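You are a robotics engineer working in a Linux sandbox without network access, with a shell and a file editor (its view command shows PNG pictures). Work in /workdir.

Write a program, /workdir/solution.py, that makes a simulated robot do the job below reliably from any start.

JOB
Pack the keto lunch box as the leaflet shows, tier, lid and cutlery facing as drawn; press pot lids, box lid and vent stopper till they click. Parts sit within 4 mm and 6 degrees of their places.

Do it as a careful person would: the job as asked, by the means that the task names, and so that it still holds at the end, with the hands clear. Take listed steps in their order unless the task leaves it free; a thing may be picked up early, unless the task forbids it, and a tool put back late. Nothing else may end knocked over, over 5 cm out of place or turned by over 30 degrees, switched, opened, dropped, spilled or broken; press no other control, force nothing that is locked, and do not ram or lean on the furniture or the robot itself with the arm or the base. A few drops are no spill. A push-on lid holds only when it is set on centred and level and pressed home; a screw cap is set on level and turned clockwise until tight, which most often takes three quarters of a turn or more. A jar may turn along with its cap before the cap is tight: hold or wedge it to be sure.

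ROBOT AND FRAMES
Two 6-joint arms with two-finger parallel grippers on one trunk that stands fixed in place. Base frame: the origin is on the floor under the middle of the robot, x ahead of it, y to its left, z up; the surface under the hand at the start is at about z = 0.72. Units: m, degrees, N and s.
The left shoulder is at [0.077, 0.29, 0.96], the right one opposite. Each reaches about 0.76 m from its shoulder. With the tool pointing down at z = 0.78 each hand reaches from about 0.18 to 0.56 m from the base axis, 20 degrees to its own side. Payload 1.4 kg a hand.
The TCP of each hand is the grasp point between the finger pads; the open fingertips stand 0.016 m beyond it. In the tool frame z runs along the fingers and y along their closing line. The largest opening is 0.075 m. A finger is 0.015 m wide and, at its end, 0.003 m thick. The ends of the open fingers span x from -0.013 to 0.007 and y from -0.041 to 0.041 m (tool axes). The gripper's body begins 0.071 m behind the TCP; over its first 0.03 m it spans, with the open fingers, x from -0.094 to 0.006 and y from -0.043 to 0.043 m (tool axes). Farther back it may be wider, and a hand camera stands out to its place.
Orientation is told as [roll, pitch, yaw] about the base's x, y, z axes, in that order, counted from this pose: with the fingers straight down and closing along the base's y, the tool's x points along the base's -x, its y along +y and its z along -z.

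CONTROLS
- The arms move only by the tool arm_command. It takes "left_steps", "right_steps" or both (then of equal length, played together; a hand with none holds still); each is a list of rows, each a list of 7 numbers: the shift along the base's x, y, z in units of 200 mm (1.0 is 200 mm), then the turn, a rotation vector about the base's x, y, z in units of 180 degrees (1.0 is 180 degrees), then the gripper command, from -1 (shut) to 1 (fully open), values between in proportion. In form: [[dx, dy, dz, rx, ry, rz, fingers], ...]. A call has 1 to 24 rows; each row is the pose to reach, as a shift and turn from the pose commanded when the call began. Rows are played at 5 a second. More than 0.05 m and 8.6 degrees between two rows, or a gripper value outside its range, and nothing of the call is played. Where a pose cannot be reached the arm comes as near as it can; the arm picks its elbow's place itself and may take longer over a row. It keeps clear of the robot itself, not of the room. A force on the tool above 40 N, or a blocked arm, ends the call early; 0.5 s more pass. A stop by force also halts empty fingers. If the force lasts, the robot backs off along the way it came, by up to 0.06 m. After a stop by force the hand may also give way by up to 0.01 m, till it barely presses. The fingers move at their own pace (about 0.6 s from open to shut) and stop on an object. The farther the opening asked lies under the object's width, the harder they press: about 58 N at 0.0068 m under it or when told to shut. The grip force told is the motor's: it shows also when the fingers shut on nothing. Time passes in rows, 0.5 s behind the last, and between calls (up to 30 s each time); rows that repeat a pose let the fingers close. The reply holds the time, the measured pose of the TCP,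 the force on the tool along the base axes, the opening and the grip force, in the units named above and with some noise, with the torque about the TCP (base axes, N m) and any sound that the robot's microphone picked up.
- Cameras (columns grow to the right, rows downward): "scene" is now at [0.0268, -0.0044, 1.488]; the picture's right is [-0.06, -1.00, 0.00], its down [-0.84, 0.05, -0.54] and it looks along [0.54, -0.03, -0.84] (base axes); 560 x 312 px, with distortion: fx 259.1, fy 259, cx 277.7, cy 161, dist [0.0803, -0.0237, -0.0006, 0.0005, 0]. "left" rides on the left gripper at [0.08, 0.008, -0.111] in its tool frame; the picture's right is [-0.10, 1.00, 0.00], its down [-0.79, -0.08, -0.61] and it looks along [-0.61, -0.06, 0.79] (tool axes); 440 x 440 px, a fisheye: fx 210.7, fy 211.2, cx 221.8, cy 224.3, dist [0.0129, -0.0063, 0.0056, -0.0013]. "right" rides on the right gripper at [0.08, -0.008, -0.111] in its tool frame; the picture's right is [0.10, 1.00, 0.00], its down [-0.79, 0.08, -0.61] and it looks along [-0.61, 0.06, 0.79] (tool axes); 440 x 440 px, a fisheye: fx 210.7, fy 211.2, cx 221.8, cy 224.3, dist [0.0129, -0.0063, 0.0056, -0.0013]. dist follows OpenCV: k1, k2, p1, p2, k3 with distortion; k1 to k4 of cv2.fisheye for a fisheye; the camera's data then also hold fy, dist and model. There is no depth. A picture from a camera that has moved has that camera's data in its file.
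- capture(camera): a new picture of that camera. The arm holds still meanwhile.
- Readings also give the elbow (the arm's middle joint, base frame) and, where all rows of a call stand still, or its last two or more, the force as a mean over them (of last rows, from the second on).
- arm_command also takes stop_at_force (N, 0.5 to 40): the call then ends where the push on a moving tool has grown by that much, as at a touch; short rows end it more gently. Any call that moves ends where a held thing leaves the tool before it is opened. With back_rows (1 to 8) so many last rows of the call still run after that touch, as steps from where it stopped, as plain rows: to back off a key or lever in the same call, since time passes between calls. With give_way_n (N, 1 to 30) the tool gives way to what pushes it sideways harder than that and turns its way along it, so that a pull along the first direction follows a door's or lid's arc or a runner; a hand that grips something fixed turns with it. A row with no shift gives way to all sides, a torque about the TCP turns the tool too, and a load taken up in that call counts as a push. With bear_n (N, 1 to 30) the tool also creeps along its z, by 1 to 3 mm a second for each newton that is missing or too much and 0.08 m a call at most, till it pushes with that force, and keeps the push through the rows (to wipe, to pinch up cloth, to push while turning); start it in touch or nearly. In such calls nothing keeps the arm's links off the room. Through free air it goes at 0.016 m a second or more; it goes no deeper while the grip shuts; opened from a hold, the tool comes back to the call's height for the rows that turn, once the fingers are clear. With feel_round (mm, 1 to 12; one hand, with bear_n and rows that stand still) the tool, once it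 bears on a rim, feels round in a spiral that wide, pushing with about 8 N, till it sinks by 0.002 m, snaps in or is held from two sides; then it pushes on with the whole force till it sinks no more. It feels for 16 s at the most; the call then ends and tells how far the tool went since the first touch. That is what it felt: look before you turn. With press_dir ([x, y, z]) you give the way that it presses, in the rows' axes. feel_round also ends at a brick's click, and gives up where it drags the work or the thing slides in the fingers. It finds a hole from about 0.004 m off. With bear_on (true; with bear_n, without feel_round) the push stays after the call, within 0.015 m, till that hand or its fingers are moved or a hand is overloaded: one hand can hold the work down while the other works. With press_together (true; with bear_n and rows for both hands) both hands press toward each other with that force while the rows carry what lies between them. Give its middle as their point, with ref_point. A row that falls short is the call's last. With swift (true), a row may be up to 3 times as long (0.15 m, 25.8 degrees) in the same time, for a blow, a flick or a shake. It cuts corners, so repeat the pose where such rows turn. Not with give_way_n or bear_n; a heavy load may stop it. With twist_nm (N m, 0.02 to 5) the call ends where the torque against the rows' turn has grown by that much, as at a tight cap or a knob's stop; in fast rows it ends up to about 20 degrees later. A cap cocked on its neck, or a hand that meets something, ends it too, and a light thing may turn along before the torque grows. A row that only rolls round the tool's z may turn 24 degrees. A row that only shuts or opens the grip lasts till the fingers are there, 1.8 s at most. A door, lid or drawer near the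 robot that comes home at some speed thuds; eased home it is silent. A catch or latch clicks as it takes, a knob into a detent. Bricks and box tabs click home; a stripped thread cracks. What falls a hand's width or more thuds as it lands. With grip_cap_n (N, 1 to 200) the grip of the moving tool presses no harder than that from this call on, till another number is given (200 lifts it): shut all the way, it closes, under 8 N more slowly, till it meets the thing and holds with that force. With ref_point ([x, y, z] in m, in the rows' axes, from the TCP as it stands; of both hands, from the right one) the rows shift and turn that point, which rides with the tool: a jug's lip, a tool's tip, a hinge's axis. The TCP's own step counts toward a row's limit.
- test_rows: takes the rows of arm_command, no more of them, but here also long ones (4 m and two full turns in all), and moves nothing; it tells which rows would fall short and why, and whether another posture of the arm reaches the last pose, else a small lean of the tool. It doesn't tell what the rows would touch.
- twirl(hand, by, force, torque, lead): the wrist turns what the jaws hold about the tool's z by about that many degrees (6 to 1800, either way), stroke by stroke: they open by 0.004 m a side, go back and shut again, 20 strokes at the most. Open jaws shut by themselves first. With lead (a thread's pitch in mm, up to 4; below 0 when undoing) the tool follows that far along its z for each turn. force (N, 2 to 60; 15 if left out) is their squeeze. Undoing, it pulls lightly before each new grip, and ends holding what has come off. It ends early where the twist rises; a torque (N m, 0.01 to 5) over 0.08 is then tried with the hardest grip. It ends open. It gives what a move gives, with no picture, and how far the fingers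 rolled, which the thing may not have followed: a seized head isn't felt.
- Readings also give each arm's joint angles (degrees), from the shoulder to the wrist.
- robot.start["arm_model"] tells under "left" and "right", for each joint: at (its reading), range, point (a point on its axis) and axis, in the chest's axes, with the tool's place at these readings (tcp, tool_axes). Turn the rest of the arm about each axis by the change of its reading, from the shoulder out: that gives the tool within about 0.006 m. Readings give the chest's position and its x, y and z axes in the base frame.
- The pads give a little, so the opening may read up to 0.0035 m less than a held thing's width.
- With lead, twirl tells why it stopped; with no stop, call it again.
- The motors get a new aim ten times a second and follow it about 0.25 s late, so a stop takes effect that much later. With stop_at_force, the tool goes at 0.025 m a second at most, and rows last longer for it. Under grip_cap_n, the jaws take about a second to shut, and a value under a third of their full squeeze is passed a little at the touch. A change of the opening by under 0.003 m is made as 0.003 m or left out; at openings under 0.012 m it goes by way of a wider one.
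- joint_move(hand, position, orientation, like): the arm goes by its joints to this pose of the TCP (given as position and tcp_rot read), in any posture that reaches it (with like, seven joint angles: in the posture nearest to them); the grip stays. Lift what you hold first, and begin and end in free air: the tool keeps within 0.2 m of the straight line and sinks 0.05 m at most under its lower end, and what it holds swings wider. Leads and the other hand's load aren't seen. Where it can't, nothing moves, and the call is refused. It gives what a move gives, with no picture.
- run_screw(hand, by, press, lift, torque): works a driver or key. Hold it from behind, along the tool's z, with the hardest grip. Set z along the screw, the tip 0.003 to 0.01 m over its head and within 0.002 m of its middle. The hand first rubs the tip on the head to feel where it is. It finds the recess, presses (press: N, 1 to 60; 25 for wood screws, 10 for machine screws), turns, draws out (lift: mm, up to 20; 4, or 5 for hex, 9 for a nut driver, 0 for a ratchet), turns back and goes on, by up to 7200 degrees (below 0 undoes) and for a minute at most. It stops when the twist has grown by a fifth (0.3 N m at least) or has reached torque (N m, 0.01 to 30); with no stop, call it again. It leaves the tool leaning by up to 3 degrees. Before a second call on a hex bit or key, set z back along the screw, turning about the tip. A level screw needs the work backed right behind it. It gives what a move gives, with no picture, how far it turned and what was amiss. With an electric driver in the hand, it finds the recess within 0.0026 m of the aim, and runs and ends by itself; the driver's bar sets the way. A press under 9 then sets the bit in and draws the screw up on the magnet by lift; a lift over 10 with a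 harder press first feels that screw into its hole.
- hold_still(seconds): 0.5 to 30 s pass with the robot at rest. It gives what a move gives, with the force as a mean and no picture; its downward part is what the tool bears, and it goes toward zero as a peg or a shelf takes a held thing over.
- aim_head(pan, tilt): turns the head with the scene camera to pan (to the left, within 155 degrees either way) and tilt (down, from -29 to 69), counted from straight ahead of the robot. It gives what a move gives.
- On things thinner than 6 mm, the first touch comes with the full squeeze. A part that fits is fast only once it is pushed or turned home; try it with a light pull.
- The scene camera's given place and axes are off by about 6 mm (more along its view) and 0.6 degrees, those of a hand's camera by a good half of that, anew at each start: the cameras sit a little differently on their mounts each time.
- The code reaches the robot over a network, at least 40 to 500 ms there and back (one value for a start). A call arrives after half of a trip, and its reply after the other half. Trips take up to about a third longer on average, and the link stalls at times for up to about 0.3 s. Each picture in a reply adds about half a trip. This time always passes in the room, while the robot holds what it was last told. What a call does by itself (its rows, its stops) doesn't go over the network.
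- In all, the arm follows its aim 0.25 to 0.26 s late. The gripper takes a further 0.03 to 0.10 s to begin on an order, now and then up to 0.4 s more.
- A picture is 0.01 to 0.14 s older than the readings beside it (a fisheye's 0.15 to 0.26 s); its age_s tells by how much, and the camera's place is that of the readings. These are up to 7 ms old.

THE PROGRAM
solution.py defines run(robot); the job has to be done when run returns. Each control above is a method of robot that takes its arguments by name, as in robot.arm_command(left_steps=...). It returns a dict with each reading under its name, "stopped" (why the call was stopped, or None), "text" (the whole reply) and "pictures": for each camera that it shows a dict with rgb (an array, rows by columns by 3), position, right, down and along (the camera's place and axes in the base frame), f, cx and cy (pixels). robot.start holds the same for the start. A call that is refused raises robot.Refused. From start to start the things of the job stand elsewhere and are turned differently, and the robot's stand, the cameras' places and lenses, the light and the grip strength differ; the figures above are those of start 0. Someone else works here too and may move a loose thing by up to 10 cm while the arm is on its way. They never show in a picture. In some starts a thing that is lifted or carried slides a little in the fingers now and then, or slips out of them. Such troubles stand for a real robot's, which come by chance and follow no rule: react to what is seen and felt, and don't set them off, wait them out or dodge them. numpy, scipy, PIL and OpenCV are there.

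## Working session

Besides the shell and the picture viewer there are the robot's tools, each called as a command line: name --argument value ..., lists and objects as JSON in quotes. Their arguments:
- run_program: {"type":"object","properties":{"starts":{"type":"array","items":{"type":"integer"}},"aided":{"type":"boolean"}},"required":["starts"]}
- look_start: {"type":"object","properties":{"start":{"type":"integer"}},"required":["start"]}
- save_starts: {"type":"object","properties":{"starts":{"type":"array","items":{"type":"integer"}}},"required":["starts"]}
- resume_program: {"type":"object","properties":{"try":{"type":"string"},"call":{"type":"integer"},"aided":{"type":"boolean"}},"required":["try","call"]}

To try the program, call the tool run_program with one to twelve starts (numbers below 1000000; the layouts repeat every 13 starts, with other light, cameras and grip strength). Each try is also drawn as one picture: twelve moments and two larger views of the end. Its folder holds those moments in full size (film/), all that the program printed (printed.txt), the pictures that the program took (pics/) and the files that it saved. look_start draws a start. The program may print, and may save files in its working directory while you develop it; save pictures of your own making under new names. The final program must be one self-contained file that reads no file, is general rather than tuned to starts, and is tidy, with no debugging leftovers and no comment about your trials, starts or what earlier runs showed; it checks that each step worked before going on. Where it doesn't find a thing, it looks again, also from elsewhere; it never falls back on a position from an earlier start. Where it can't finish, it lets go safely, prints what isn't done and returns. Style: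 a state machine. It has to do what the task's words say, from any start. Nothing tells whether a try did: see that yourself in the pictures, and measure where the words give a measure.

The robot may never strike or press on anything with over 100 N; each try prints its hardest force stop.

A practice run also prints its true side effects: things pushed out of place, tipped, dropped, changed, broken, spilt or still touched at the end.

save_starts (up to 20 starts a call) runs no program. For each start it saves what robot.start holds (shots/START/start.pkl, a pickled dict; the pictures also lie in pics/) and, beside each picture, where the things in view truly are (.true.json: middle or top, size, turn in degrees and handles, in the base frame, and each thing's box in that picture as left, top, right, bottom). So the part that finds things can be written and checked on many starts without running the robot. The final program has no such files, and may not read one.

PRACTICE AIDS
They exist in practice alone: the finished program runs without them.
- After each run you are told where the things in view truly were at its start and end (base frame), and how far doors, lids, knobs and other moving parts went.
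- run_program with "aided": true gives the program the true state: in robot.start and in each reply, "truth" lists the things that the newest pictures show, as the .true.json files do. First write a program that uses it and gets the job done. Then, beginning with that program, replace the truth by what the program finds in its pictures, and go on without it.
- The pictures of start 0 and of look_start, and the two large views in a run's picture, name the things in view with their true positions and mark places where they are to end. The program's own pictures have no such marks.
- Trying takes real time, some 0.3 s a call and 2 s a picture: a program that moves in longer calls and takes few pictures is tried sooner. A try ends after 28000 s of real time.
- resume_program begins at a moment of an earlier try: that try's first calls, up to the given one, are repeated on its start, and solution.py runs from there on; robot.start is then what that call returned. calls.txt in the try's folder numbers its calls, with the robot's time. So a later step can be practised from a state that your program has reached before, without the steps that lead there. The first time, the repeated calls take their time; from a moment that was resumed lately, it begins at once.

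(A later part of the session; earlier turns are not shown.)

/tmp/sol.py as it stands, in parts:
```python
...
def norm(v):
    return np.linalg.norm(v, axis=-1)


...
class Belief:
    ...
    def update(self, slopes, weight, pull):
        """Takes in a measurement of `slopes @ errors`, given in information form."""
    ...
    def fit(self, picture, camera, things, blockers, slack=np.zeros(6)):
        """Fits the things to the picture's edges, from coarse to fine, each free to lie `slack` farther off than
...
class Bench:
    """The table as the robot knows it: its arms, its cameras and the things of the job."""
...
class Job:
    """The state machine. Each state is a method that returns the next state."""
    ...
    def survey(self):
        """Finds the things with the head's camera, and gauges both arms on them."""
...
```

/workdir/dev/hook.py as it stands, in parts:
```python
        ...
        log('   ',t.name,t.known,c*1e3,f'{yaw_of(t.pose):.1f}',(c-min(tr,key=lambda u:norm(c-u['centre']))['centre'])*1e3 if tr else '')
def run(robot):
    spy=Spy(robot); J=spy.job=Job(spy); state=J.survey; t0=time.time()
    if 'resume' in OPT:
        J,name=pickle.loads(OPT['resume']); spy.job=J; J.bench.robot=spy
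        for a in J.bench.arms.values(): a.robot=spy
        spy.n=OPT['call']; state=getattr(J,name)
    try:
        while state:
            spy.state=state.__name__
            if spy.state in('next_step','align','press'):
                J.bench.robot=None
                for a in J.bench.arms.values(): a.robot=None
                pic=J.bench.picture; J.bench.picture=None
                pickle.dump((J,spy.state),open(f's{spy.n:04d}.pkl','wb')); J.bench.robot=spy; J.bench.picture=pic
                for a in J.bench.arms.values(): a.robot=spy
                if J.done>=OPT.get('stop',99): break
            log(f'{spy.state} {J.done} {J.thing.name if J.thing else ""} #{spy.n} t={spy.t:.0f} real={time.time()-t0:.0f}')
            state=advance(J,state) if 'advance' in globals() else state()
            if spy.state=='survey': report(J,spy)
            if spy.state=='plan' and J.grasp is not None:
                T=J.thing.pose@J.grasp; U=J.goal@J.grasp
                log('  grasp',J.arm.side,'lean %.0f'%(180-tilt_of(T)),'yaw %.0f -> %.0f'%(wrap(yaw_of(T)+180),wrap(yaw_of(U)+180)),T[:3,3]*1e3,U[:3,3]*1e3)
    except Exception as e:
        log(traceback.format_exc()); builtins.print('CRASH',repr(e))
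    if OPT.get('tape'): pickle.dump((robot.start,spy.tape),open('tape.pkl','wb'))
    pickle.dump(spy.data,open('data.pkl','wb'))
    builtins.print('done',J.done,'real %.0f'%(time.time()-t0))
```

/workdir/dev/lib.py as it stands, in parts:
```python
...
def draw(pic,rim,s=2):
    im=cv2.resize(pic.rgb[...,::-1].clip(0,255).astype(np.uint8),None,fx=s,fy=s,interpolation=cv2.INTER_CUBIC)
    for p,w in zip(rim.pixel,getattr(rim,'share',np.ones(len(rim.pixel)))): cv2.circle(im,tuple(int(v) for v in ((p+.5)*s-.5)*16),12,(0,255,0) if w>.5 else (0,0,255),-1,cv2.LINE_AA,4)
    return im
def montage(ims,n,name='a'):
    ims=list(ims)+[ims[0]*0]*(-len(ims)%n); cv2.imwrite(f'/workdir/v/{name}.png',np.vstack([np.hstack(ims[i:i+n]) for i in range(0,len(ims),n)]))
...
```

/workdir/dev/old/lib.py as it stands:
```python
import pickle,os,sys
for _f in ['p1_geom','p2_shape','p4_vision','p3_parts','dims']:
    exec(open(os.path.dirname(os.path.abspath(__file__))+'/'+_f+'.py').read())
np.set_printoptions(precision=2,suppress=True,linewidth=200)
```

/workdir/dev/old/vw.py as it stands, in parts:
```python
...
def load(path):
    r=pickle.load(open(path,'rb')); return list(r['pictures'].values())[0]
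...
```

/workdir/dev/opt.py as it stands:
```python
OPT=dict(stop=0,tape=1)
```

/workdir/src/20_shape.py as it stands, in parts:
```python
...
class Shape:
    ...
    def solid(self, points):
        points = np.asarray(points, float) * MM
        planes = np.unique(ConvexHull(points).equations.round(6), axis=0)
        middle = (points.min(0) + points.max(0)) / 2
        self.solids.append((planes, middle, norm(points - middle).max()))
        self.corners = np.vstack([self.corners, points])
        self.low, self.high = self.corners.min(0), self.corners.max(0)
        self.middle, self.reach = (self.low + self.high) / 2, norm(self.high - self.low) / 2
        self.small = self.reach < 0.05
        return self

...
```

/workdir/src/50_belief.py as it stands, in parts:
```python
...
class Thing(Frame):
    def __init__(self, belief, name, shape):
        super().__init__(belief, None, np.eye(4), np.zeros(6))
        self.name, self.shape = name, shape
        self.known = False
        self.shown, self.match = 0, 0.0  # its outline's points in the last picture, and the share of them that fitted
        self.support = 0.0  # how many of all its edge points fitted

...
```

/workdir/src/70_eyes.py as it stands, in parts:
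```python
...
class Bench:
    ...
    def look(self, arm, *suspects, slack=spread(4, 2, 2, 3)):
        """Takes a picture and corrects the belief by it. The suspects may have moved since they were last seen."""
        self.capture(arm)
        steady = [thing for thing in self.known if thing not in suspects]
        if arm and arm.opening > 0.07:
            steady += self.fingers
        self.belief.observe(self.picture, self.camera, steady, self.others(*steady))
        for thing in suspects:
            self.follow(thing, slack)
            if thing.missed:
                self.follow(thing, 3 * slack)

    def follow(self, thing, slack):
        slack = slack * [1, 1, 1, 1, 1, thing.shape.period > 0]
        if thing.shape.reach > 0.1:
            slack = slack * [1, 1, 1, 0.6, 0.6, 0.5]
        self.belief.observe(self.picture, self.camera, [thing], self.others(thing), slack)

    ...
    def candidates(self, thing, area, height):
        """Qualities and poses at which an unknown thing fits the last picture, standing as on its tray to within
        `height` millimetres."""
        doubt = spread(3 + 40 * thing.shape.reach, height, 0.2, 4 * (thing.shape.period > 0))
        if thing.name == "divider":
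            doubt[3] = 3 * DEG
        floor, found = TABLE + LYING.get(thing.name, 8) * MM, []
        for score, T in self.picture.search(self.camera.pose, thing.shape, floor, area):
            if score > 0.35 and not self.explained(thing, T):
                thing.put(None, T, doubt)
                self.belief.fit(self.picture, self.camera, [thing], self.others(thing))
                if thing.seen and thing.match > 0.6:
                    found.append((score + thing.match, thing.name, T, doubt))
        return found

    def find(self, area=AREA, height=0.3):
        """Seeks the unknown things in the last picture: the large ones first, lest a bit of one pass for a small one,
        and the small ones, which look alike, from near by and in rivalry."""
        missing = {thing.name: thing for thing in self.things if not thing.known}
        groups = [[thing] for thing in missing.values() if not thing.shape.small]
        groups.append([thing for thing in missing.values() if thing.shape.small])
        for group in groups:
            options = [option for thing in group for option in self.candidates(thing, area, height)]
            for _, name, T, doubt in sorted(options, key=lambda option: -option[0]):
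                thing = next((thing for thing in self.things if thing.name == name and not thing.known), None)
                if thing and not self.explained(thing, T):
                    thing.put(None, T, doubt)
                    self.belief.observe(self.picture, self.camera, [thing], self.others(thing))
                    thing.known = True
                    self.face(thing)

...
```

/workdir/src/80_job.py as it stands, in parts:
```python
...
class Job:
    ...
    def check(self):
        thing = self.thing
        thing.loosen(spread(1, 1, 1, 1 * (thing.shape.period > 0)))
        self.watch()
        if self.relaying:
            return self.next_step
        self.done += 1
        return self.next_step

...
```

run_program --starts '[1,3,4,6,7,8,9,10,11,12]' --aided true

```text
start 1: the program ran to its end; ended at 53 s after 15 calls; force stops 0; side effects: none; picture: runs/012_start1/film.png
truly, at the start (base frame, m): upper tier middle [0.566, 0.215, 0.752], turned -9.0 degrees; dip pot middle [0.56, -0.394, 0.748], turned -90.0 degrees; hard boiled egg middle [0.56, -0.242, 0.758], turned -90.0 degrees; hard boiled egg middle [0.56, -0.318, 0.758], turned -90.0 degrees; dip pot middle [0.56, -0.47, 0.748], turned -90.0 degrees; waxed cheese round middle [0.637, -0.242, 0.737], turned -90.0 degrees; waxed cheese round middle [0.637, -0.318, 0.737], turned -90.0 degrees; almond cup middle [0.475, -0.56, 0.742], turned -90.0 degrees; lunch fork middle [0.388, 0.028, 0.739], turned -90.0 degrees; lunch spoon middle [0.388, -0.128, 0.739], turned -90.0 degrees; divider middle [0.446, 0.002, 0.758], turned -90.0 degrees; divider middle [0.486, 0.002, 0.758], turned -90.0 degrees; ice pack middle [0.475, -0.442, 0.737], turned 0.0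 degrees; egg cradle middle [0.474, -0.28, 0.752], turned 0.0 degrees; olive cup middle [0.555, -0.56, 0.742], turned -90.0 degrees; blueberry cup middle [0.635, -0.56, 0.742], turned -90.0 degrees
truly, at the end (base frame, m): upper tier middle [0.566, 0.215, 0.752], turned -9.0 degrees; dip pot middle [0.56, -0.394, 0.748], turned -90.0 degrees; hard boiled egg middle [0.56, -0.242, 0.758], turned -90.0 degrees; hard boiled egg middle [0.56, -0.318, 0.758], turned -90.0 degrees; dip pot middle [0.56, -0.47, 0.748], turned -90.0 degrees; waxed cheese round middle [0.637, -0.242, 0.737], turned -90.0 degrees; waxed cheese round middle [0.637, -0.318, 0.737], turned -90.0 degrees; almond cup middle [0.475, -0.56, 0.742], turned -90.0 degrees; lunch fork middle [0.388, 0.028, 0.739], turned -90.0 degrees; lunch spoon middle [0.388, -0.128, 0.739], turned -90.0 degrees; divider middle [0.446, 0.002, 0.758], turned -90.0 degrees; divider middle [0.486, 0.002, 0.758], turned -90.0 degrees; ice pack middle [0.475, -0.442, 0.737], turned 0.0 degrees; egg cradle middle [0.474, -0.28, 0.752], turned 0.0 degrees; olive cup middle [0.555, -0.56, 0.742], turned -90.0 degrees; lunch box lid middle [0.595, 0.401, 0.743], turned -9.0 degrees
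CRASH PicklingError("Can't pickle <class '<run_path>.Job'>: import of module '<run_path>' failed")
done 0 real 122

start 3: the program ran to its end; ended at 63 s after 15 calls; force stops 0; side effects: none; picture: runs/012_start3/film.png
truly, at the start (base frame, m): upper tier middle [0.549, 0.196, 0.752], turned -1.0 degrees; dip pot middle [0.56, -0.394, 0.748], turned -90.0 degrees; hard boiled egg middle [0.56, -0.242, 0.758], turned -90.0 degrees; hard boiled egg middle [0.56, -0.318, 0.758], turned -90.0 degrees; dip pot middle [0.56, -0.47, 0.748], turned -90.0 degrees; waxed cheese round middle [0.637, -0.242, 0.737], turned -90.0 degrees; waxed cheese round middle [0.637, -0.318, 0.737], turned -90.0 degrees; almond cup middle [0.475, -0.56, 0.742], turned -90.0 degrees; lunch fork middle [0.388, 0.028, 0.739], turned -90.0 degrees; lunch spoon middle [0.388, -0.128, 0.739], turned -90.0 degrees; divider middle [0.446, 0.002, 0.758], turned -90.0 degrees; divider middle [0.486, 0.002, 0.758], turned -90.0 degrees; ice pack middle [0.475, -0.442, 0.737], turned 0.0 degrees; egg cradle middle [0.474, -0.28, 0.752], turned 0.0 degrees; olive cup middle [0.555, -0.56, 0.742], turned -90.0 degrees; blueberry cup middle [0.635, -0.56, 0.742], turned -90.0 degrees
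truly, at the end (base frame, m): upper tier middle [0.549, 0.196, 0.752], turned -1.0 degrees; dip pot middle [0.56, -0.394, 0.748], turned -90.0 degrees; hard boiled egg middle [0.56, -0.242, 0.758], turned -90.0 degrees; hard boiled egg middle [0.56, -0.318, 0.758], turned -90.0 degrees; dip pot middle [0.56, -0.47, 0.748], turned -90.0 degrees; waxed cheese round middle [0.637, -0.242, 0.737], turned -90.0 degrees; waxed cheese round middle [0.637, -0.318, 0.737], turned -90.0 degrees; almond cup middle [0.475, -0.56, 0.742], turned -90.0 degrees; lunch fork middle [0.388, 0.028, 0.739], turned -90.0 degrees; lunch spoon middle [0.388, -0.128, 0.739], turned -90.0 degrees; divider middle [0.446, 0.002, 0.758], turned -90.0 degrees; divider middle [0.486, 0.002, 0.758], turned -90.0 degrees; ice pack middle [0.475, -0.442, 0.737], turned 0.0 degrees; egg cradle middle [0.474, -0.28, 0.752], turned 0.0 degrees; olive cup middle [0.555, -0.56, 0.742], turned -90.0 degrees; blueberry cup middle [0.635, -0.56, 0.742], turned -90.0 degrees
CRASH PicklingError("Can't pickle <class '<run_path>.Job'>: import of module '<run_path>' failed")
done 0 real 160

start 4: the program ran to its end; ended at 61 s after 15 calls; force stops 0; side effects: none; picture: runs/012_start4/film.png
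truly, at the start (base frame, m): upper tier middle [0.543, 0.211, 0.752], turned -5.0 degrees; dip pot middle [0.551, -0.397, 0.748], turned -90.0 degrees; hard boiled egg middle [0.551, -0.245, 0.758], turned -90.0 degrees; hard boiled egg middle [0.551, -0.321, 0.758], turned -90.0 degrees; dip pot middle [0.551, -0.473, 0.748], turned -90.0 degrees; waxed cheese round middle [0.628, -0.245, 0.737], turned -90.0 degrees; waxed cheese round middle [0.628, -0.321, 0.737], turned -90.0 degrees; almond cup middle [0.465, -0.563, 0.742], turned -90.0 degrees; lunch fork middle [0.388, 0.028, 0.739], turned -90.0 degrees; lunch spoon middle [0.388, -0.128, 0.739], turned -90.0 degrees; divider middle [0.446, 0.002, 0.758], turned -90.0 degrees; divider middle [0.486, 0.002, 0.758], turned -90.0 degrees; ice pack middle [0.466, -0.445, 0.737], turned 0.0 degrees; egg cradle middle [0.465, -0.283, 0.752], turned 0.0 degrees; olive cup middle [0.545, -0.563, 0.742], turned -90.0 degrees; blueberry cup middle [0.625, -0.563, 0.742], turned -90.0 degrees
truly, at the end (base frame, m): upper tier middle [0.543, 0.211, 0.752], turned -5.0 degrees; dip pot middle [0.551, -0.397, 0.748], turned -90.0 degrees; hard boiled egg middle [0.551, -0.245, 0.758], turned -90.0 degrees; hard boiled egg middle [0.551, -0.321, 0.758], turned -90.0 degrees; dip pot middle [0.551, -0.473, 0.748], turned -90.0 degrees; waxed cheese round middle [0.628, -0.245, 0.737], turned -90.0 degrees; waxed cheese round middle [0.628, -0.321, 0.737], turned -90.0 degrees; almond cup middle [0.465, -0.563, 0.742], turned -90.0 degrees; lunch fork middle [0.388, 0.028, 0.739], turned -90.0 degrees; lunch spoon middle [0.388, -0.128, 0.739], turned -90.0 degrees; divider middle [0.446, 0.002, 0.758], turned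 -90.0 degrees; divider middle [0.486, 0.002, 0.758], turned -90.0 degrees; ice pack middle [0.466, -0.445, 0.737], turned 0.0 degrees; egg cradle middle [0.465, -0.283, 0.752], turned 0.0 degrees; olive cup middle [0.545, -0.563, 0.742], turned -90.0 degrees; lunch box lid middle [0.56, 0.399, 0.743], turned -5.0 degrees
CRASH PicklingError("Can't pickle <class '<run_path>.Job'>: import of module '<run_path>' failed")
done 0 real 170

start 6: the program ran to its end; ended at 53 s after 15 calls; force stops 0; side effects: none; picture: runs/012_start6/film.png
truly, at the start (base frame, m): upper tier middle [0.52, 0.214, 0.752], turned -7.0 degrees; dip pot middle [0.552, -0.399, 0.748], turned -91.0 degrees; hard boiled egg middle [0.556, -0.247, 0.758], turned -91.0 degrees; hard boiled egg middle [0.554, -0.323, 0.758], turned -91.0 degrees; dip pot middle [0.551, -0.475, 0.748], turned -91.0 degrees; waxed cheese round middle [0.633, -0.249, 0.737], turned -91.0 degrees; waxed cheese round middle [0.631, -0.325, 0.737], turned -91.0 degrees; almond cup middle [0.463, -0.563, 0.742], turned -91.0 degrees; lunch fork middle [0.388, 0.028, 0.739], turned -90.0 degrees; lunch spoon middle [0.388, -0.128, 0.739], turned -90.0 degrees; divider middle [0.446, 0.002, 0.758], turned -90.0 degrees; divider middle [0.486, 0.002, 0.758], turned -90.0 degrees; ice pack middle [0.466, -0.445, 0.737], turned -1.0 degrees; egg cradle middle [0.469, -0.283, 0.752], turned -1.0 degrees; olive cup middle [0.543, -0.565, 0.742], turned -91.0 degrees; blueberry cup middle [0.623, -0.567, 0.742], turned -91.0 degrees
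truly, at the end (base frame, m): upper tier middle [0.52, 0.214, 0.752], turned -7.0 degrees; dip pot middle [0.552, -0.399, 0.748], turned -91.0 degrees; hard boiled egg middle [0.556, -0.247, 0.758], turned -91.0 degrees; hard boiled egg middle [0.554, -0.323, 0.758], turned -91.0 degrees; dip pot middle [0.551, -0.475, 0.748], turned -91.0 degrees; waxed cheese round middle [0.633, -0.249, 0.737], turned -91.0 degrees; waxed cheese round middle [0.631, -0.325, 0.737], turned -91.0 degrees; almond cup middle [0.463, -0.563, 0.742], turned -91.0 degrees; lunch fork middle [0.388, 0.028, 0.739], turned -90.0 degrees; lunch spoon middle [0.388, -0.128, 0.739], turned -90.0 degrees; divider middle [0.446, 0.002, 0.758], turned -90.0 degrees; divider middle [0.486, 0.002, 0.758], turned -90.0 degrees; ice pack middle [0.466, -0.445, 0.737], turned -1.0 degrees; egg cradle middle [0.469, -0.283, 0.752], turned -1.0 degrees; olive cup middle [0.543, -0.565, 0.742], turned -91.0 degrees; blueberry cup middle [0.623, -0.567, 0.742], turned -91.0 degrees
CRASH PicklingError("Can't pickle <class '<run_path>.Job'>: import of module '<run_path>' failed")
done 0 real 139

start 7: the program ran to its end; ended at 61 s after 15 calls; force stops 0; side effects: none; picture: runs/012_start7/film.png
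truly, at the start (base frame, m): upper tier middle [0.579, 0.209, 0.752], turned -2.0 degrees; dip pot middle [0.56, -0.394, 0.748], turned -90.0 degrees; hard boiled egg middle [0.56, -0.242, 0.758], turned -90.0 degrees; hard boiled egg middle [0.56, -0.318, 0.758], turned -90.0 degrees; dip pot middle [0.56, -0.47, 0.748], turned -90.0 degrees; waxed cheese round middle [0.637, -0.242, 0.737], turned -90.0 degrees; waxed cheese round middle [0.637, -0.318, 0.737], turned -90.0 degrees; almond cup middle [0.475, -0.56, 0.742], turned -90.0 degrees; lunch fork middle [0.388, 0.028, 0.739], turned -90.0 degrees; lunch spoon middle [0.388, -0.128, 0.739], turned -90.0 degrees; divider middle [0.446, 0.003, 0.758], turned -90.0 degrees; divider middle [0.486, 0.003, 0.758], turned -90.0 degrees; ice pack middle [0.475, -0.442, 0.737], turned 0.0 degrees; egg cradle middle [0.474, -0.28, 0.752], turned 0.0 degrees; olive cup middle [0.555, -0.56, 0.742], turned -90.0 degrees; blueberry cup middle [0.635, -0.56, 0.742], turned -90.0 degrees
truly, at the end (base frame, m): upper tier middle [0.579, 0.209, 0.752], turned -2.0 degrees; dip pot middle [0.56, -0.394, 0.748], turned -90.0 degrees; hard boiled egg middle [0.56, -0.242, 0.758], turned -90.0 degrees; hard boiled egg middle [0.56, -0.318, 0.758], turned -90.0 degrees; dip pot middle [0.56, -0.47, 0.748], turned -90.0 degrees; waxed cheese round middle [0.637, -0.242, 0.737], turned -90.0 degrees; waxed cheese round middle [0.637, -0.318, 0.737], turned -90.0 degrees; almond cup middle [0.475, -0.56, 0.742], turned -90.0 degrees; lunch fork middle [0.388, 0.028, 0.739], turned -90.0 degrees; lunch spoon middle [0.388, -0.128, 0.739], turned -90.0 degrees; divider middle [0.446, 0.003, 0.758], turned -90.0 degrees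; divider middle [0.486, 0.003, 0.758], turned -90.0 degrees; ice pack middle [0.475, -0.442, 0.737], turned 0.0 degrees; egg cradle middle [0.474, -0.28, 0.752], turned 0.0 degrees; olive cup middle [0.555, -0.56, 0.742], turned -90.0 degrees; blueberry cup middle [0.635, -0.56, 0.742], turned -90.0 degrees
CRASH PicklingError("Can't pickle <class '<run_path>.Job'>: import of module '<run_path>' failed")
done 0 real 155

start 8: the program ran to its end; ended at 53 s after 15 calls; force stops 0; side effects: none; picture: runs/012_start8/film.png
truly, at the start (base frame, m): upper tier middle [0.54, 0.2, 0.752], turned -1.0 degrees; dip pot middle [0.527, -0.401, 0.748], turned -87.0 degrees; hard boiled egg middle [0.518, -0.25, 0.758], turned -87.0 degrees; hard boiled egg middle [0.522, -0.325, 0.758], turned -87.0 degrees; dip pot middle [0.532, -0.477, 0.748], turned -87.0 degrees; waxed cheese round middle [0.595, -0.245, 0.737], turned -87.0 degrees; waxed cheese round middle [0.599, -0.321, 0.737], turned -87.0 degrees; almond cup middle [0.452, -0.572, 0.742], turned -87.0 degrees; lunch fork middle [0.388, 0.028, 0.739], turned -90.0 degrees; lunch spoon middle [0.388, -0.128, 0.739], turned -90.0 degrees; divider middle [0.446, 0.002, 0.758], turned -90.0 degrees; divider middle [0.486, 0.002, 0.758], turned -90.0 degrees; ice pack middle [0.445, -0.454, 0.737], turned 3.0 degrees; egg cradle middle [0.434, -0.293, 0.752], turned 3.0 degrees; olive cup middle [0.532, -0.567, 0.742], turned -87.0 degrees; blueberry cup middle [0.612, -0.562, 0.742], turned -87.0 degrees
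truly, at the end (base frame, m): upper tier middle [0.54, 0.2, 0.752], turned -1.0 degrees; dip pot middle [0.527, -0.401, 0.748], turned -87.0 degrees; hard boiled egg middle [0.518, -0.25, 0.758], turned -87.0 degrees; hard boiled egg middle [0.522, -0.325, 0.758], turned -87.0 degrees; dip pot middle [0.532, -0.477, 0.748], turned -87.0 degrees; waxed cheese round middle [0.595, -0.245, 0.737], turned -87.0 degrees; waxed cheese round middle [0.599, -0.321, 0.737], turned -87.0 degrees; almond cup middle [0.452, -0.572, 0.742], turned -87.0 degrees; lunch fork middle [0.388, 0.028, 0.739], turned -90.0 degrees; lunch spoon middle [0.388, -0.128, 0.739], turned -90.0 degrees; divider middle [0.446, 0.002, 0.758], turned -90.0 degrees; divider middle [0.486, 0.002, 0.758], turned -90.0 degrees; ice pack middle [0.445, -0.454, 0.737], turned 3.0 degrees; egg cradle middle [0.434, -0.293, 0.752], turned 3.0 degrees; olive cup middle [0.532, -0.567, 0.742], turned -87.0 degrees; lunch box lid middle [0.544, 0.388, 0.743], turned -1.0 degrees
CRASH PicklingError("Can't pickle <class '<run_path>.Job'>: import of module '<run_path>' failed")
done 0 real 116

start 9: the program ran to its end; ended at 62 s after 15 calls; force stops 0; side effects: none; picture: runs/012_start9/film.png
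truly, at the start (base frame, m): upper tier middle [0.56, 0.199, 0.752], turned 1.0 degrees; dip pot middle [0.543, -0.402, 0.748], turned -90.0 degrees; hard boiled egg middle [0.544, -0.25, 0.758], turned -90.0 degrees; hard boiled egg middle [0.543, -0.326, 0.758], turned -90.0 degrees; dip pot middle [0.543, -0.478, 0.748], turned -90.0 degrees; waxed cheese round middle [0.621, -0.251, 0.737], turned -90.0 degrees; waxed cheese round middle [0.62, -0.327, 0.737], turned -90.0 degrees; almond cup middle [0.458, -0.568, 0.742], turned -90.0 degrees; lunch fork middle [0.388, 0.028, 0.739], turned -90.0 degrees; lunch spoon middle [0.388, -0.128, 0.739], turned -90.0 degrees; divider middle [0.446, 0.002, 0.758], turned -90.0 degrees; divider middle [0.486, 0.002, 0.758], turned -90.0 degrees; ice pack middle [0.458, -0.45, 0.737], turned 0.0 degrees; egg cradle middle [0.457, -0.288, 0.752], turned 0.0 degrees; olive cup middle [0.538, -0.568, 0.742], turned -90.0 degrees; blueberry cup middle [0.618, -0.569, 0.742], turned -90.0 degrees
truly, at the end (base frame, m): upper tier middle [0.56, 0.199, 0.752], turned 1.0 degrees; dip pot middle [0.543, -0.402, 0.748], turned -90.0 degrees; hard boiled egg middle [0.544, -0.25, 0.758], turned -90.0 degrees; hard boiled egg middle [0.543, -0.326, 0.758], turned -90.0 degrees; dip pot middle [0.543, -0.478, 0.748], turned -90.0 degrees; waxed cheese round middle [0.621, -0.251, 0.737], turned -90.0 degrees; waxed cheese round middle [0.62, -0.327, 0.737], turned -90.0 degrees; almond cup middle [0.458, -0.568, 0.742], turned -90.0 degrees; lunch fork middle [0.388, 0.028, 0.739], turned -90.0 degrees; lunch spoon middle [0.388, -0.128, 0.739], turned -90.0 degrees; divider middle [0.446, 0.002, 0.758], turned -90.0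 degrees; divider middle [0.486, 0.002, 0.758], turned -90.0 degrees; ice pack middle [0.458, -0.45, 0.737], turned 0.0 degrees; egg cradle middle [0.457, -0.288, 0.752], turned 0.0 degrees; olive cup middle [0.538, -0.568, 0.742], turned -90.0 degrees; blueberry cup middle [0.618, -0.569, 0.742], turned -90.0 degrees
CRASH PicklingError("Can't pickle <class '<run_path>.Job'>: import of module '<run_path>' failed")
done 0 real 146

start 10: the program ran to its end; ended at 67 s after 15 calls; force stops 0; side effects: none; picture: runs/012_start10/film.png
truly, at the start (base frame, m): upper tier middle [0.539, 0.214, 0.752], turned 5.0 degrees; dip pot middle [0.56, -0.394, 0.748], turned -90.0 degrees; hard boiled egg middle [0.56, -0.242, 0.758], turned -90.0 degrees; hard boiled egg middle [0.56, -0.318, 0.758], turned -90.0 degrees; dip pot middle [0.56, -0.47, 0.748], turned -90.0 degrees; waxed cheese round middle [0.637, -0.242, 0.737], turned -90.0 degrees; waxed cheese round middle [0.637, -0.318, 0.737], turned -90.0 degrees; almond cup middle [0.475, -0.56, 0.742], turned -90.0 degrees; lunch fork middle [0.388, 0.028, 0.739], turned -90.0 degrees; lunch spoon middle [0.388, -0.128, 0.739], turned -90.0 degrees; divider middle [0.446, 0.002, 0.758], turned -90.0 degrees; divider middle [0.486, 0.002, 0.758], turned -90.0 degrees; ice pack middle [0.475, -0.442, 0.737], turned 0.0 degrees; egg cradle middle [0.474, -0.28, 0.752], turned 0.0 degrees; olive cup middle [0.555, -0.56, 0.742], turned -90.0 degrees; blueberry cup middle [0.635, -0.56, 0.742], turned -90.0 degrees
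truly, at the end (base frame, m): upper tier middle [0.539, 0.214, 0.752], turned 5.0 degrees; dip pot middle [0.56, -0.394, 0.748], turned -90.0 degrees; hard boiled egg middle [0.56, -0.242, 0.758], turned -90.0 degrees; hard boiled egg middle [0.56, -0.318, 0.758], turned -90.0 degrees; dip pot middle [0.56, -0.47, 0.748], turned -90.0 degrees; waxed cheese round middle [0.637, -0.242, 0.737], turned -90.0 degrees; waxed cheese round middle [0.637, -0.318, 0.737], turned -90.0 degrees; almond cup middle [0.475, -0.56, 0.742], turned -90.0 degrees; lunch fork middle [0.388, 0.028, 0.739], turned -90.0 degrees; lunch spoon middle [0.388, -0.128, 0.739], turned -90.0 degrees; divider middle [0.446, 0.002, 0.758], turned -90.0 degrees; divider middle [0.486, 0.002, 0.758], turned -90.0 degrees; ice pack middle [0.475, -0.442, 0.737], turned 0.0 degrees; egg cradle middle [0.474, -0.28, 0.752], turned 0.0 degrees; olive cup middle [0.555, -0.56, 0.742], turned -90.0 degrees; blueberry cup middle [0.635, -0.56, 0.742], turned -90.0 degrees
CRASH PicklingError("Can't pickle <class '<run_path>.Job'>: import of module '<run_path>' failed")
done 0 real 159

start 11: the program ran to its end; ended at 55 s after 15 calls; force stops 0; side effects: none; picture: runs/012_start11/film.png
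truly, at the start (base frame, m): upper tier middle [0.562, 0.21, 0.752], turned -2.0 degrees; dip pot middle [0.56, -0.394, 0.748], turned -90.0 degrees; hard boiled egg middle [0.56, -0.242, 0.758], turned -90.0 degrees; hard boiled egg middle [0.56, -0.318, 0.758], turned -90.0 degrees; dip pot middle [0.56, -0.47, 0.748], turned -90.0 degrees; waxed cheese round middle [0.637, -0.242, 0.737], turned -90.0 degrees; waxed cheese round middle [0.637, -0.318, 0.737], turned -90.0 degrees; almond cup middle [0.475, -0.56, 0.742], turned -90.0 degrees; lunch fork middle [0.388, 0.028, 0.739], turned -90.0 degrees; lunch spoon middle [0.388, -0.128, 0.739], turned -90.0 degrees; divider middle [0.446, 0.002, 0.758], turned -90.0 degrees; divider middle [0.486, 0.002, 0.758], turned -90.0 degrees; ice pack middle [0.475, -0.442, 0.737], turned 0.0 degrees; egg cradle middle [0.474, -0.28, 0.752], turned 0.0 degrees; olive cup middle [0.555, -0.56, 0.742], turned -90.0 degrees; blueberry cup middle [0.635, -0.56, 0.742], turned -90.0 degrees
truly, at the end (base frame, m): upper tier middle [0.562, 0.21, 0.752], turned -2.0 degrees; dip pot middle [0.56, -0.394, 0.748], turned -90.0 degrees; hard boiled egg middle [0.56, -0.242, 0.758], turned -90.0 degrees; hard boiled egg middle [0.56, -0.318, 0.758], turned -90.0 degrees; dip pot middle [0.56, -0.47, 0.748], turned -90.0 degrees; waxed cheese round middle [0.637, -0.242, 0.737], turned -90.0 degrees; waxed cheese round middle [0.637, -0.318, 0.737], turned -90.0 degrees; almond cup middle [0.475, -0.56, 0.742], turned -90.0 degrees; lunch fork middle [0.388, 0.028, 0.739], turned -90.0 degrees; lunch spoon middle [0.388, -0.128, 0.739], turned -90.0 degrees; divider middle [0.446, 0.002, 0.758], turned -90.0 degrees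; divider middle [0.486, 0.002, 0.758], turned -90.0 degrees; ice pack middle [0.475, -0.442, 0.737], turned 0.0 degrees; egg cradle middle [0.474, -0.28, 0.752], turned 0.0 degrees; olive cup middle [0.555, -0.56, 0.742], turned -90.0 degrees; blueberry cup middle [0.635, -0.56, 0.742], turned -90.0 degrees
CRASH PicklingError("Can't pickle <class '<run_path>.Job'>: import of module '<run_path>' failed")
done 0 real 142

start 12: the program ran to its end; ended at 60 s after 15 calls; force stops 0; side effects: none; picture: runs/012_start12/film.png
truly, at the start (base frame, m): upper tier middle [0.55, 0.204, 0.752], turned -1.0 degrees; dip pot middle [0.566, -0.401, 0.748], turned -91.0 degrees; hard boiled egg middle [0.569, -0.249, 0.758], turned -91.0 degrees; hard boiled egg middle [0.567, -0.325, 0.758], turned -91.0 degrees; dip pot middle [0.564, -0.477, 0.748], turned -91.0 degrees; waxed cheese round middle [0.646, -0.251, 0.737], turned -91.0 degrees; waxed cheese round middle [0.644, -0.327, 0.737], turned -91.0 degrees; almond cup middle [0.478, -0.565, 0.742], turned -91.0 degrees; lunch fork middle [0.388, 0.028, 0.739], turned -90.0 degrees; lunch spoon middle [0.388, -0.128, 0.739], turned -90.0 degrees; divider middle [0.446, 0.002, 0.758], turned -90.0 degrees; divider middle [0.486, 0.002, 0.758], turned -90.0 degrees; ice pack middle [0.48, -0.447, 0.737], turned -1.0 degrees; egg cradle middle [0.482, -0.285, 0.752], turned -1.0 degrees; olive cup middle [0.558, -0.567, 0.742], turned -91.0 degrees; blueberry cup middle [0.638, -0.568, 0.742], turned -91.0 degrees
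truly, at the end (base frame, m): upper tier middle [0.55, 0.204, 0.752], turned -1.0 degrees; dip pot middle [0.566, -0.401, 0.748], turned -91.0 degrees; hard boiled egg middle [0.569, -0.249, 0.758], turned -91.0 degrees; hard boiled egg middle [0.567, -0.325, 0.758], turned -91.0 degrees; dip pot middle [0.564, -0.477, 0.748], turned -91.0 degrees; waxed cheese round middle [0.646, -0.251, 0.737], turned -91.0 degrees; waxed cheese round middle [0.644, -0.327, 0.737], turned -91.0 degrees; almond cup middle [0.478, -0.565, 0.742], turned -91.0 degrees; lunch fork middle [0.388, 0.028, 0.739], turned -90.0 degrees; lunch spoon middle [0.388, -0.128, 0.739], turned -90.0 degrees; divider middle [0.446, 0.002, 0.758], turned -90.0 degrees; divider middle [0.486, 0.002, 0.758], turned -90.0 degrees; ice pack middle [0.48, -0.447, 0.737], turned -1.0 degrees; egg cradle middle [0.482, -0.285, 0.752], turned -1.0 degrees; olive cup middle [0.558, -0.567, 0.742], turned -91.0 degrees; blueberry cup middle [0.638, -0.568, 0.742], turned -91.0 degrees
CRASH PicklingError("Can't pickle <class '<run_path>.Job'>: import of module '<run_path>' failed")
done 0 real 162
```

```bash
cd /workdir; ls runs/012_start1; cat runs/012_start3/log.txt | cut -c1-150 | head -34; for i in 1 3 4 6 7 8 9 10 11 12; do echo $i $(grep False runs/012_start$i/log.txt | cut -c1-22); done; grep -h -A12 "lunch box lid" runs/012_start1/*.json runs/012_start1/pics/*.json | head -30
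```

```text
calls.txt
data.pkl
film
film.png
log.txt
o0006.jpg
o0008.jpg
o0011.jpg
o0013.jpg
o0015.jpg
pics
printed.txt
s0015.pkl
solution.py
tape.pkl
survey 0  #0 t=0 real=0
  look #6 cam[15.9 -8.7 -0.5]
  look #8 cam[ 6.7  7.9 -0.9]
  look #11 cam[13.5 -6.7  7. ]
  look #13 cam[ 1.7 -6.6 -2.4]
  look #15 cam[ 0.4 -1.7 -0.7]
    box True [626.4 -57.6 755.4] -89.8 
    tier True [569.1 190.1 751.4] -0.6 [20.1 -5.9 -0.6]
    lid True [571.2 378.7 741.6] -0.6 
    divider True [466.5  -4.8 757.1] 90.2 [-19.5  -6.8  -0.9]
    divider True [507.8  -4.9 755.7] 90.7 [21.8 -6.9 -2.3]
    cradle True [ 496.8 -289.5  751.3] 0.3 [22.8 -9.5 -0.7]
    ice pack True [ 499.8 -454.2  736.3] -179.5 [ 24.8 -12.2  -0.7]
    spoon True [ 409.  -136.5  738.4] -89.9 [21.  -8.5 -0.6]
    fork True [408.4  20.1 738.4] -89.9 [20.4 -7.9 -0.6]
    egg True [ 583.8 -327.   757.2] 0.0 [23.8 -9.  -0.8]
    egg True [ 583.  -250.3  757.2] 0.0 [23.  -8.3 -0.8]
    almond cup True [ 500.  -573.6  741.4] 0.0 [ 25.  -13.6  -0.6]
    olive cup True [ 580.8 -573.3  741.4] -0.0 [ 25.8 -13.3  -0.6]
    blueberry cup True [ 662.2 -573.   741.3] 0.0 [ 27.2 -13.   -0.7]
    pot True [ 584.6 -481.1  747.8] -0.0 [ 24.6 -11.1  -0.2]
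    pot True [ 584.2 -404.   747.8] -0.0 [ 24.2 -10.   -0.2]
    pot lid True [ 664.4 -481.2  732.8] 0.0 
    pot lid True [ 661.1 -403.6  732.8] 0.0 
    cheese True [ 660.6 -327.2  735.5] -0.0 [23.6 -9.2 -1.5]
    cheese True [ 660.5 -250.4  735.5] -0.0 [23.5 -8.4 -1.5]
    stopper True [ 487.4 -147.7  735.9] 0.0 
Traceback (most recent call last):
  File "solution.py", line 1392, in run
    pickle.dump((J,spy.state),open(f's{spy.n:04d}.pkl','wb')); J.bench.robot=spy; J.bench.picture=pic
    ~~~~~~~~~~~^^^^^^^^^^^^^^^^^^^^^^^^^^^^^^^^^^^^^^^^^^^^^^
_pickle.PicklingError: Can't pickle <class '<run_path>.Job'>: import of module '<run_path>' failed

1
3
4
6
7
8
9 pot lid False [0. pot lid False [ 55
10
11
12grep: runs/012_start1/*.json: No such file or directory
```

```bash
cd /workdir; python3 - <<'E'
s=open('dev/hook.py').read()
s=s.replace("def run(robot):\n","def run(robot):\n    import sys,types; m=types.ModuleType(Job.__module__); m.__dict__.update(globals()); sys.modules[Job.__module__]=m\n")
open('dev/hook.py','w').write(s)
E
cat >> dev/lib.py <<'E'
class Tape:
    class Refused(Exception): pass
    def __init__(s,run): s.start,s.tape=pickle.load(open(f'/workdir/runs/{run}/tape.pkl','rb')); s.n=0
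    def __getattr__(s,name):
        def call(**k):
            while s.tape[s.n][0]!=name:
                if name=='arm_command': return s.last
                s.n+=1
            s.n+=1; r=s.tape[s.n-1][2]
            if name=='arm_command': s.last=r
            return r
        return call
E
for i in 1 3 4 6 7 8 9 10 11 12; do echo $i $(grep -E "^    (tier|cradle|blueberry cup|fork) " runs/012_start$i/log.txt | sed 's/.*\[/[/'); done
python3 - <<'E'
import pickle
st,t=pickle.load(open('runs/012_start1/tape.pkl','rb'))
for n,k,r in t:
    for x in r.get('truth') or []:
        if 'lid' in x['name'] or 'box' in x['name'] or 'stopper' in x['name']: print(n,x)
print(t[-2][2]['text'])
E
cd dev; cat > t5.py <<'E'
from lib import *
ims=[]
_f=Bench.find
def f(self,*a,**k):
    _f(self,*a,**k)
    g=self.belief.fit(self.picture,self.camera,self.known,self.fingers); g.rim.share=g.share
    if self.picture.fisheye: ims.append(draw(self.picture,g.rim,1.5)[:520])
Bench.find=f
_c=Bench.candidates
def c(self,t,*a):
    r=_c(self,t,*a)
    if t.shape.small: print(len(ims),t.name,[(round(q,2),(T[:2,3]*1e3).round().tolist()) for q,_,T,_ in r])
    return r
Bench.candidates=c
J=Job(Tape('012_start'+sys.argv[1])); J.survey(); montage(ims[2:],3)
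E
python3 t5.py 9 | grep -v '\[\]'
```

```text
1 [-1.5 0.8 -0.6] [-0.8 -2.2 -0.6] [-1.1 -1.3 -0.6] [ 0.7 -3.7 -0.6]
3 [20.1 -5.9 -0.6] [22.8 -9.5 -0.7] [20.4 -7.9 -0.6] [ 27.2 -13. -0.7]
4 [-4. 1.5 -0.7] [-2.1 -1.9 -0.7] [-3.8 -0.9 -0.6] [ 2.1 -4.6 -0.6]
6 [22.3 2.6 -0.5] [24. -0.3 -0.6] [22.3 0.7 -0.6] [27.6 -3.1 -0.7]
7 [16.3 -7.5 -0.7] [13.8 -9.3 -0.8] [14.3 -7.2 -0.6] [ 15.8 -15.1 -0.6]
8 [ 3.7 9.5 -0.6] [ 4.8 6.1 -0.5] [ 3.8 8.4 -0.6] [ 6.6 3.3 -0.6]
9 [ 0.6 1.1 -0.6] [ 4.9 -3.2 -0.6] [ 1.3 -1.4 -0.5] [ 9. -3.9 -0.6]
10 [ 3. -16.9 -0.7] [ -3.1 -19.3 -0.6] [ 0.2 -17. -0.6] [ -5.2 -23.9 -0.7]
11 [-8. 3.3 -0.8] [-5.2 0.3 -0.6] [-7.6 1.1 -0.6] [-1.1 -1.6 -0.6]
12 [10.2 0.8 -0.6] [11. -2.8 -0.6] [ 9.7 -1. -0.6] [13.3 -6.2 -0.7]
t: 52.3
left_position: [0.2575, 0.4706, 0.9789]
left_tcp_rot: [0.3, -0.7, -2.7]
left_force: [3.3, 1.6, 0.8]
left_mean force: [2.61, 1.39, 1.12]
left_ft_torque: [-0.04, -0.05, 0.02]
left_gripper_width: 0.0749
left_finger_force: 0.0
left_joint angles: [-35.1, 4.1, 0.0, 100.4, 74.7, 89.8, -37.8]
left_elbow: [0.092, 0.322, 1.2231]
right_position: [0.4743, -0.0795, 0.924]
right_tcp_rot: [-1.4, -14.7, 20.1]
right_force: [-3.6, -2.8, -0.1]
right_mean force: [-3.73, -2.76, -0.87]
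right_ft_torque: [0.03, 0.05, 0.08]
right_gripper_width: 0.0749
right_finger_force: 0.1
right_joint angles: [28.5, 43.0, 0.0, 57.5, 65.2, 93.5, 8.2]
right_elbow: [0.2359, -0.2052, 1.1529]
right joints allow a turn about the tool's z of: [110.0, -130.0]
chest position: [-0.0001, 0.0, 0.9601]
chest axes: [[1.0, 0.0, 0.0], [0.0, 1.0, 0.0], [0.0, 0.0, 1.0]]
head pan, tilt: [-2.5, 56.7]
2 egg [(np.float64(1.92), [549.0, -328.0]), (np.float64(1.81), [546.0, -251.0])]
2 almond cup [(np.float64(1.34), [467.0, -575.0])]
2 olive cup [(np.float64(1.5), [548.0, -575.0])]
2 blueberry cup [(np.float64(1.48), [633.0, -575.0])]
2 pot [(np.float64(1.73), [551.0, -405.0]), (np.float64(1.63), [551.0, -482.0])]
2 pot lid [(np.float64(1.52), [560.0, -317.0]), (np.float64(1.2), [560.0, -236.0])]
2 cheese [(np.float64(1.89), [628.0, -327.0]), (np.float64(1.72), [628.0, -249.0])]
2 stopper [(np.float64(1.18), [552.0, -582.0])]
3 stopper [(np.float64(1.83), [468.0, -143.0])]
```

View /workdir/v/a.png

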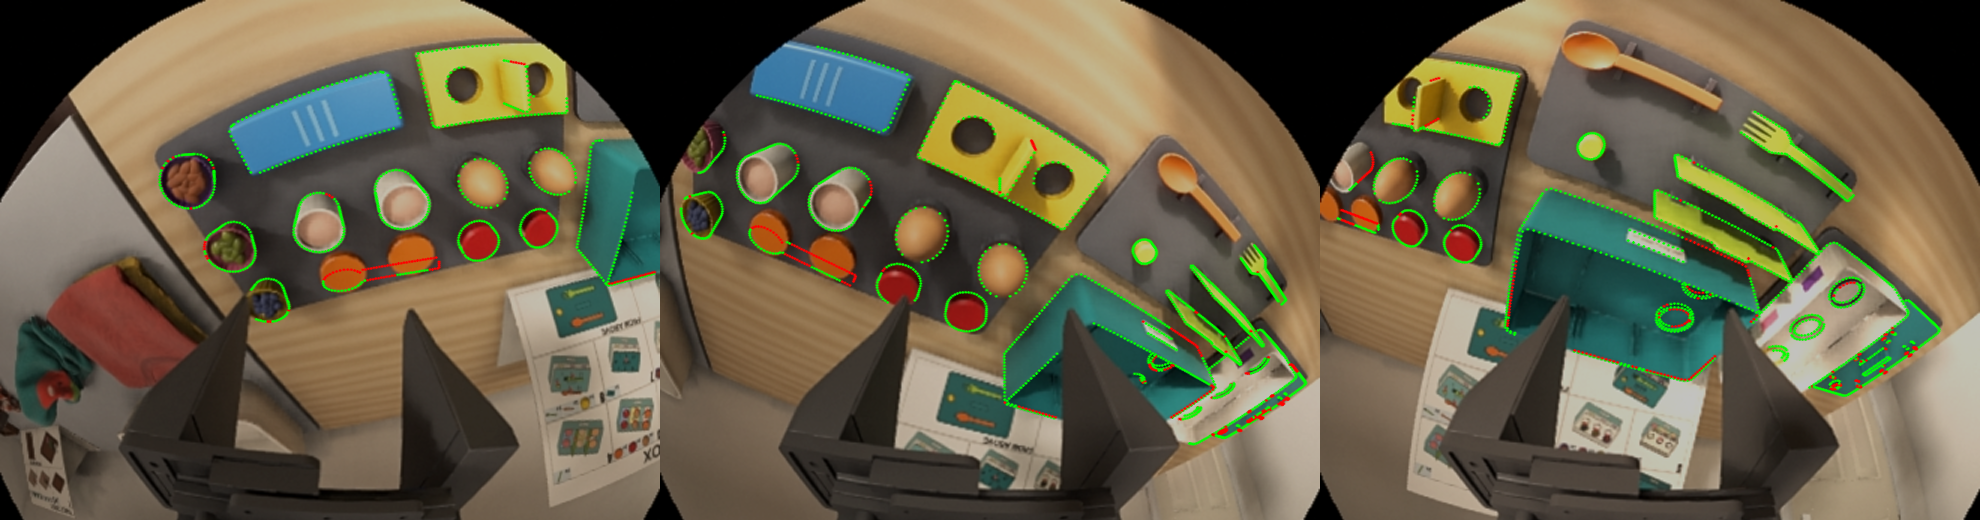

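```bash
cd /workdir; python3 - <<'E'
s=open('src/20_shape.py').read()
s=s.replace("self.small = self.reach < 0.05","self.small = self.reach < 0.07")
open('src/20_shape.py','w').write(s)
s=open('src/70_eyes.py').read()
s=s.replace("found.append((score + thing.match, thing.name","found.append((score + thing.match + 4 * thing.shape.reach, thing.name")
s=s.replace("                    thing.known = True\n","                    thing.known, thing.strikes = True, 1\n")
s=s.replace('''        for thing in suspects:
            self.follow(thing, slack)
''','''        for thing in steady:
            self.review(thing)
        for thing in suspects:
            self.follow(thing, slack)
''')
s=s.replace('''    def follow(self''','''    def review(self, thing):
        """Forgets a thing on the table that twice hasn't been where it should."""
        if thing.seen:
            thing.strikes = 0
        elif thing.shown > 25 and thing.match < 0.25 and norm(thing.position - self.camera.position) < 0.4:
            thing.strikes += 1
            thing.known &= thing.strikes < 2 or thing.parent is not None or thing.packed

    def follow(self''')
open('src/70_eyes.py','w').write(s)
s=open('src/50_belief.py').read()
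s=s.replace("        self.known = False\n","        self.known, self.packed, self.strikes = False, False, 0\n")
open('src/50_belief.py','w').write(s)
s=open('src/80_job.py').read()
s=s.replace("        self.done += 1\n","        self.done, thing.packed = self.done + 1, True\n")
open('src/80_job.py','w').write(s)
E
echo "OPT=dict(stop=5)" > dev/opt.py; dev/build.sh hook.py opt.py; cd dev;  python3 t5.py 9 | grep -v '\[\]'
```

```text
1 fork [(np.float64(2.04), [390.0, 26.0]), (np.float64(1.52), [390.0, 65.0])]
1 stopper [(np.float64(1.33), [392.0, -3.0])]
2 egg [(np.float64(2.08), [549.0, -328.0]), (np.float64(1.97), [546.0, -251.0])]
2 almond cup [(np.float64(1.47), [467.0, -575.0])]
2 olive cup [(np.float64(1.65), [548.0, -579.0])]
2 blueberry cup [(np.float64(1.62), [633.0, -575.0])]
2 pot [(np.float64(1.89), [551.0, -405.0]), (np.float64(1.78), [551.0, -482.0])]
2 pot lid [(np.float64(2.03), [629.0, -405.0]), (np.float64(2.02), [632.0, -483.0]), (np.float64(1.66), [560.0, -317.0]), (np.float64(1.34), [560.0, -236.0])]
2 cheese [(np.float64(2.02), [628.0, -327.0]), (np.float64(1.84), [628.0, -249.0])]
2 stopper [(np.float64(1.25), [552.0, -582.0])]
3 spoon [(np.float64(2.02), [391.0, -135.0]), (np.float64(1.42), [391.0, -79.0])]
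3 stopper [(np.float64(1.89), [468.0, -143.0])]
```

run_program --starts '[1]' --aided true

```text
start 1: the program ran to its end; ended at 292 s after 90 calls; force stops 0; side effects: lb ice is still touched; picture: runs/013_start1/film.png
truly, at the start (base frame, m): upper tier middle [0.566, 0.215, 0.752], turned -9.0 degrees; dip pot middle [0.56, -0.394, 0.748], turned -90.0 degrees; hard boiled egg middle [0.56, -0.242, 0.758], turned -90.0 degrees; hard boiled egg middle [0.56, -0.318, 0.758], turned -90.0 degrees; dip pot middle [0.56, -0.47, 0.748], turned -90.0 degrees; waxed cheese round middle [0.637, -0.242, 0.737], turned -90.0 degrees; waxed cheese round middle [0.637, -0.318, 0.737], turned -90.0 degrees; almond cup middle [0.475, -0.56, 0.742], turned -90.0 degrees; lunch fork middle [0.388, 0.028, 0.739], turned -90.0 degrees; lunch spoon middle [0.388, -0.128, 0.739], turned -90.0 degrees; divider middle [0.446, 0.002, 0.758], turned -90.0 degrees; divider middle [0.486, 0.002, 0.758], turned -90.0 degrees; ice pack middle [0.475, -0.442, 0.737], turned 0.0 degrees; egg cradle middle [0.474, -0.28, 0.752], turned 0.0 degrees; olive cup middle [0.555, -0.56, 0.742], turned -90.0 degrees; blueberry cup middle [0.635, -0.56, 0.742], turned -90.0 degrees
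truly, at the end (base frame, m): upper tier middle [0.566, 0.215, 0.752], turned -9.0 degrees; dip pot middle [0.56, -0.394, 0.748], turned -90.0 degrees; hard boiled egg middle [0.56, -0.242, 0.758], turned -90.0 degrees; hard boiled egg middle [0.56, -0.318, 0.758], turned -90.0 degrees; dip pot middle [0.56, -0.47, 0.748], turned -90.0 degrees; waxed cheese round middle [0.637, -0.242, 0.737], turned -90.0 degrees; waxed cheese round middle [0.637, -0.318, 0.737], turned -90.0 degrees; almond cup middle [0.475, -0.56, 0.742], turned -90.0 degrees; lunch fork middle [0.388, 0.028, 0.739], turned -90.0 degrees; lunch spoon middle [0.388, -0.128, 0.739], turned -90.0 degrees; divider middle [0.446, 0.002, 0.758], turned -90.0 degrees; divider middle [0.486, 0.002, 0.758], turned -90.0 degrees; ice pack middle [0.192, -0.494, 0.99], turned 90.0 degrees; egg cradle middle [0.313, -0.365, 0.748], turned -91.0 degrees; olive cup middle [0.555, -0.56, 0.742], turned -90.0 degrees; blueberry cup middle [0.635, -0.56, 0.742], turned -90.0 degrees
not done: ice pack
not done: pot
not done: pot
not done: egg
not done: egg
not done: cheese
not done: cheese
not done: pot lid
not done: pot lid
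not done: divider
not done: divider
not done: tier
not done: almond cup
not done: olive cup
not done: blueberry cup
not done: lid
not done: stopper
not done: spoon
not done: fork
done 2 real 426
```

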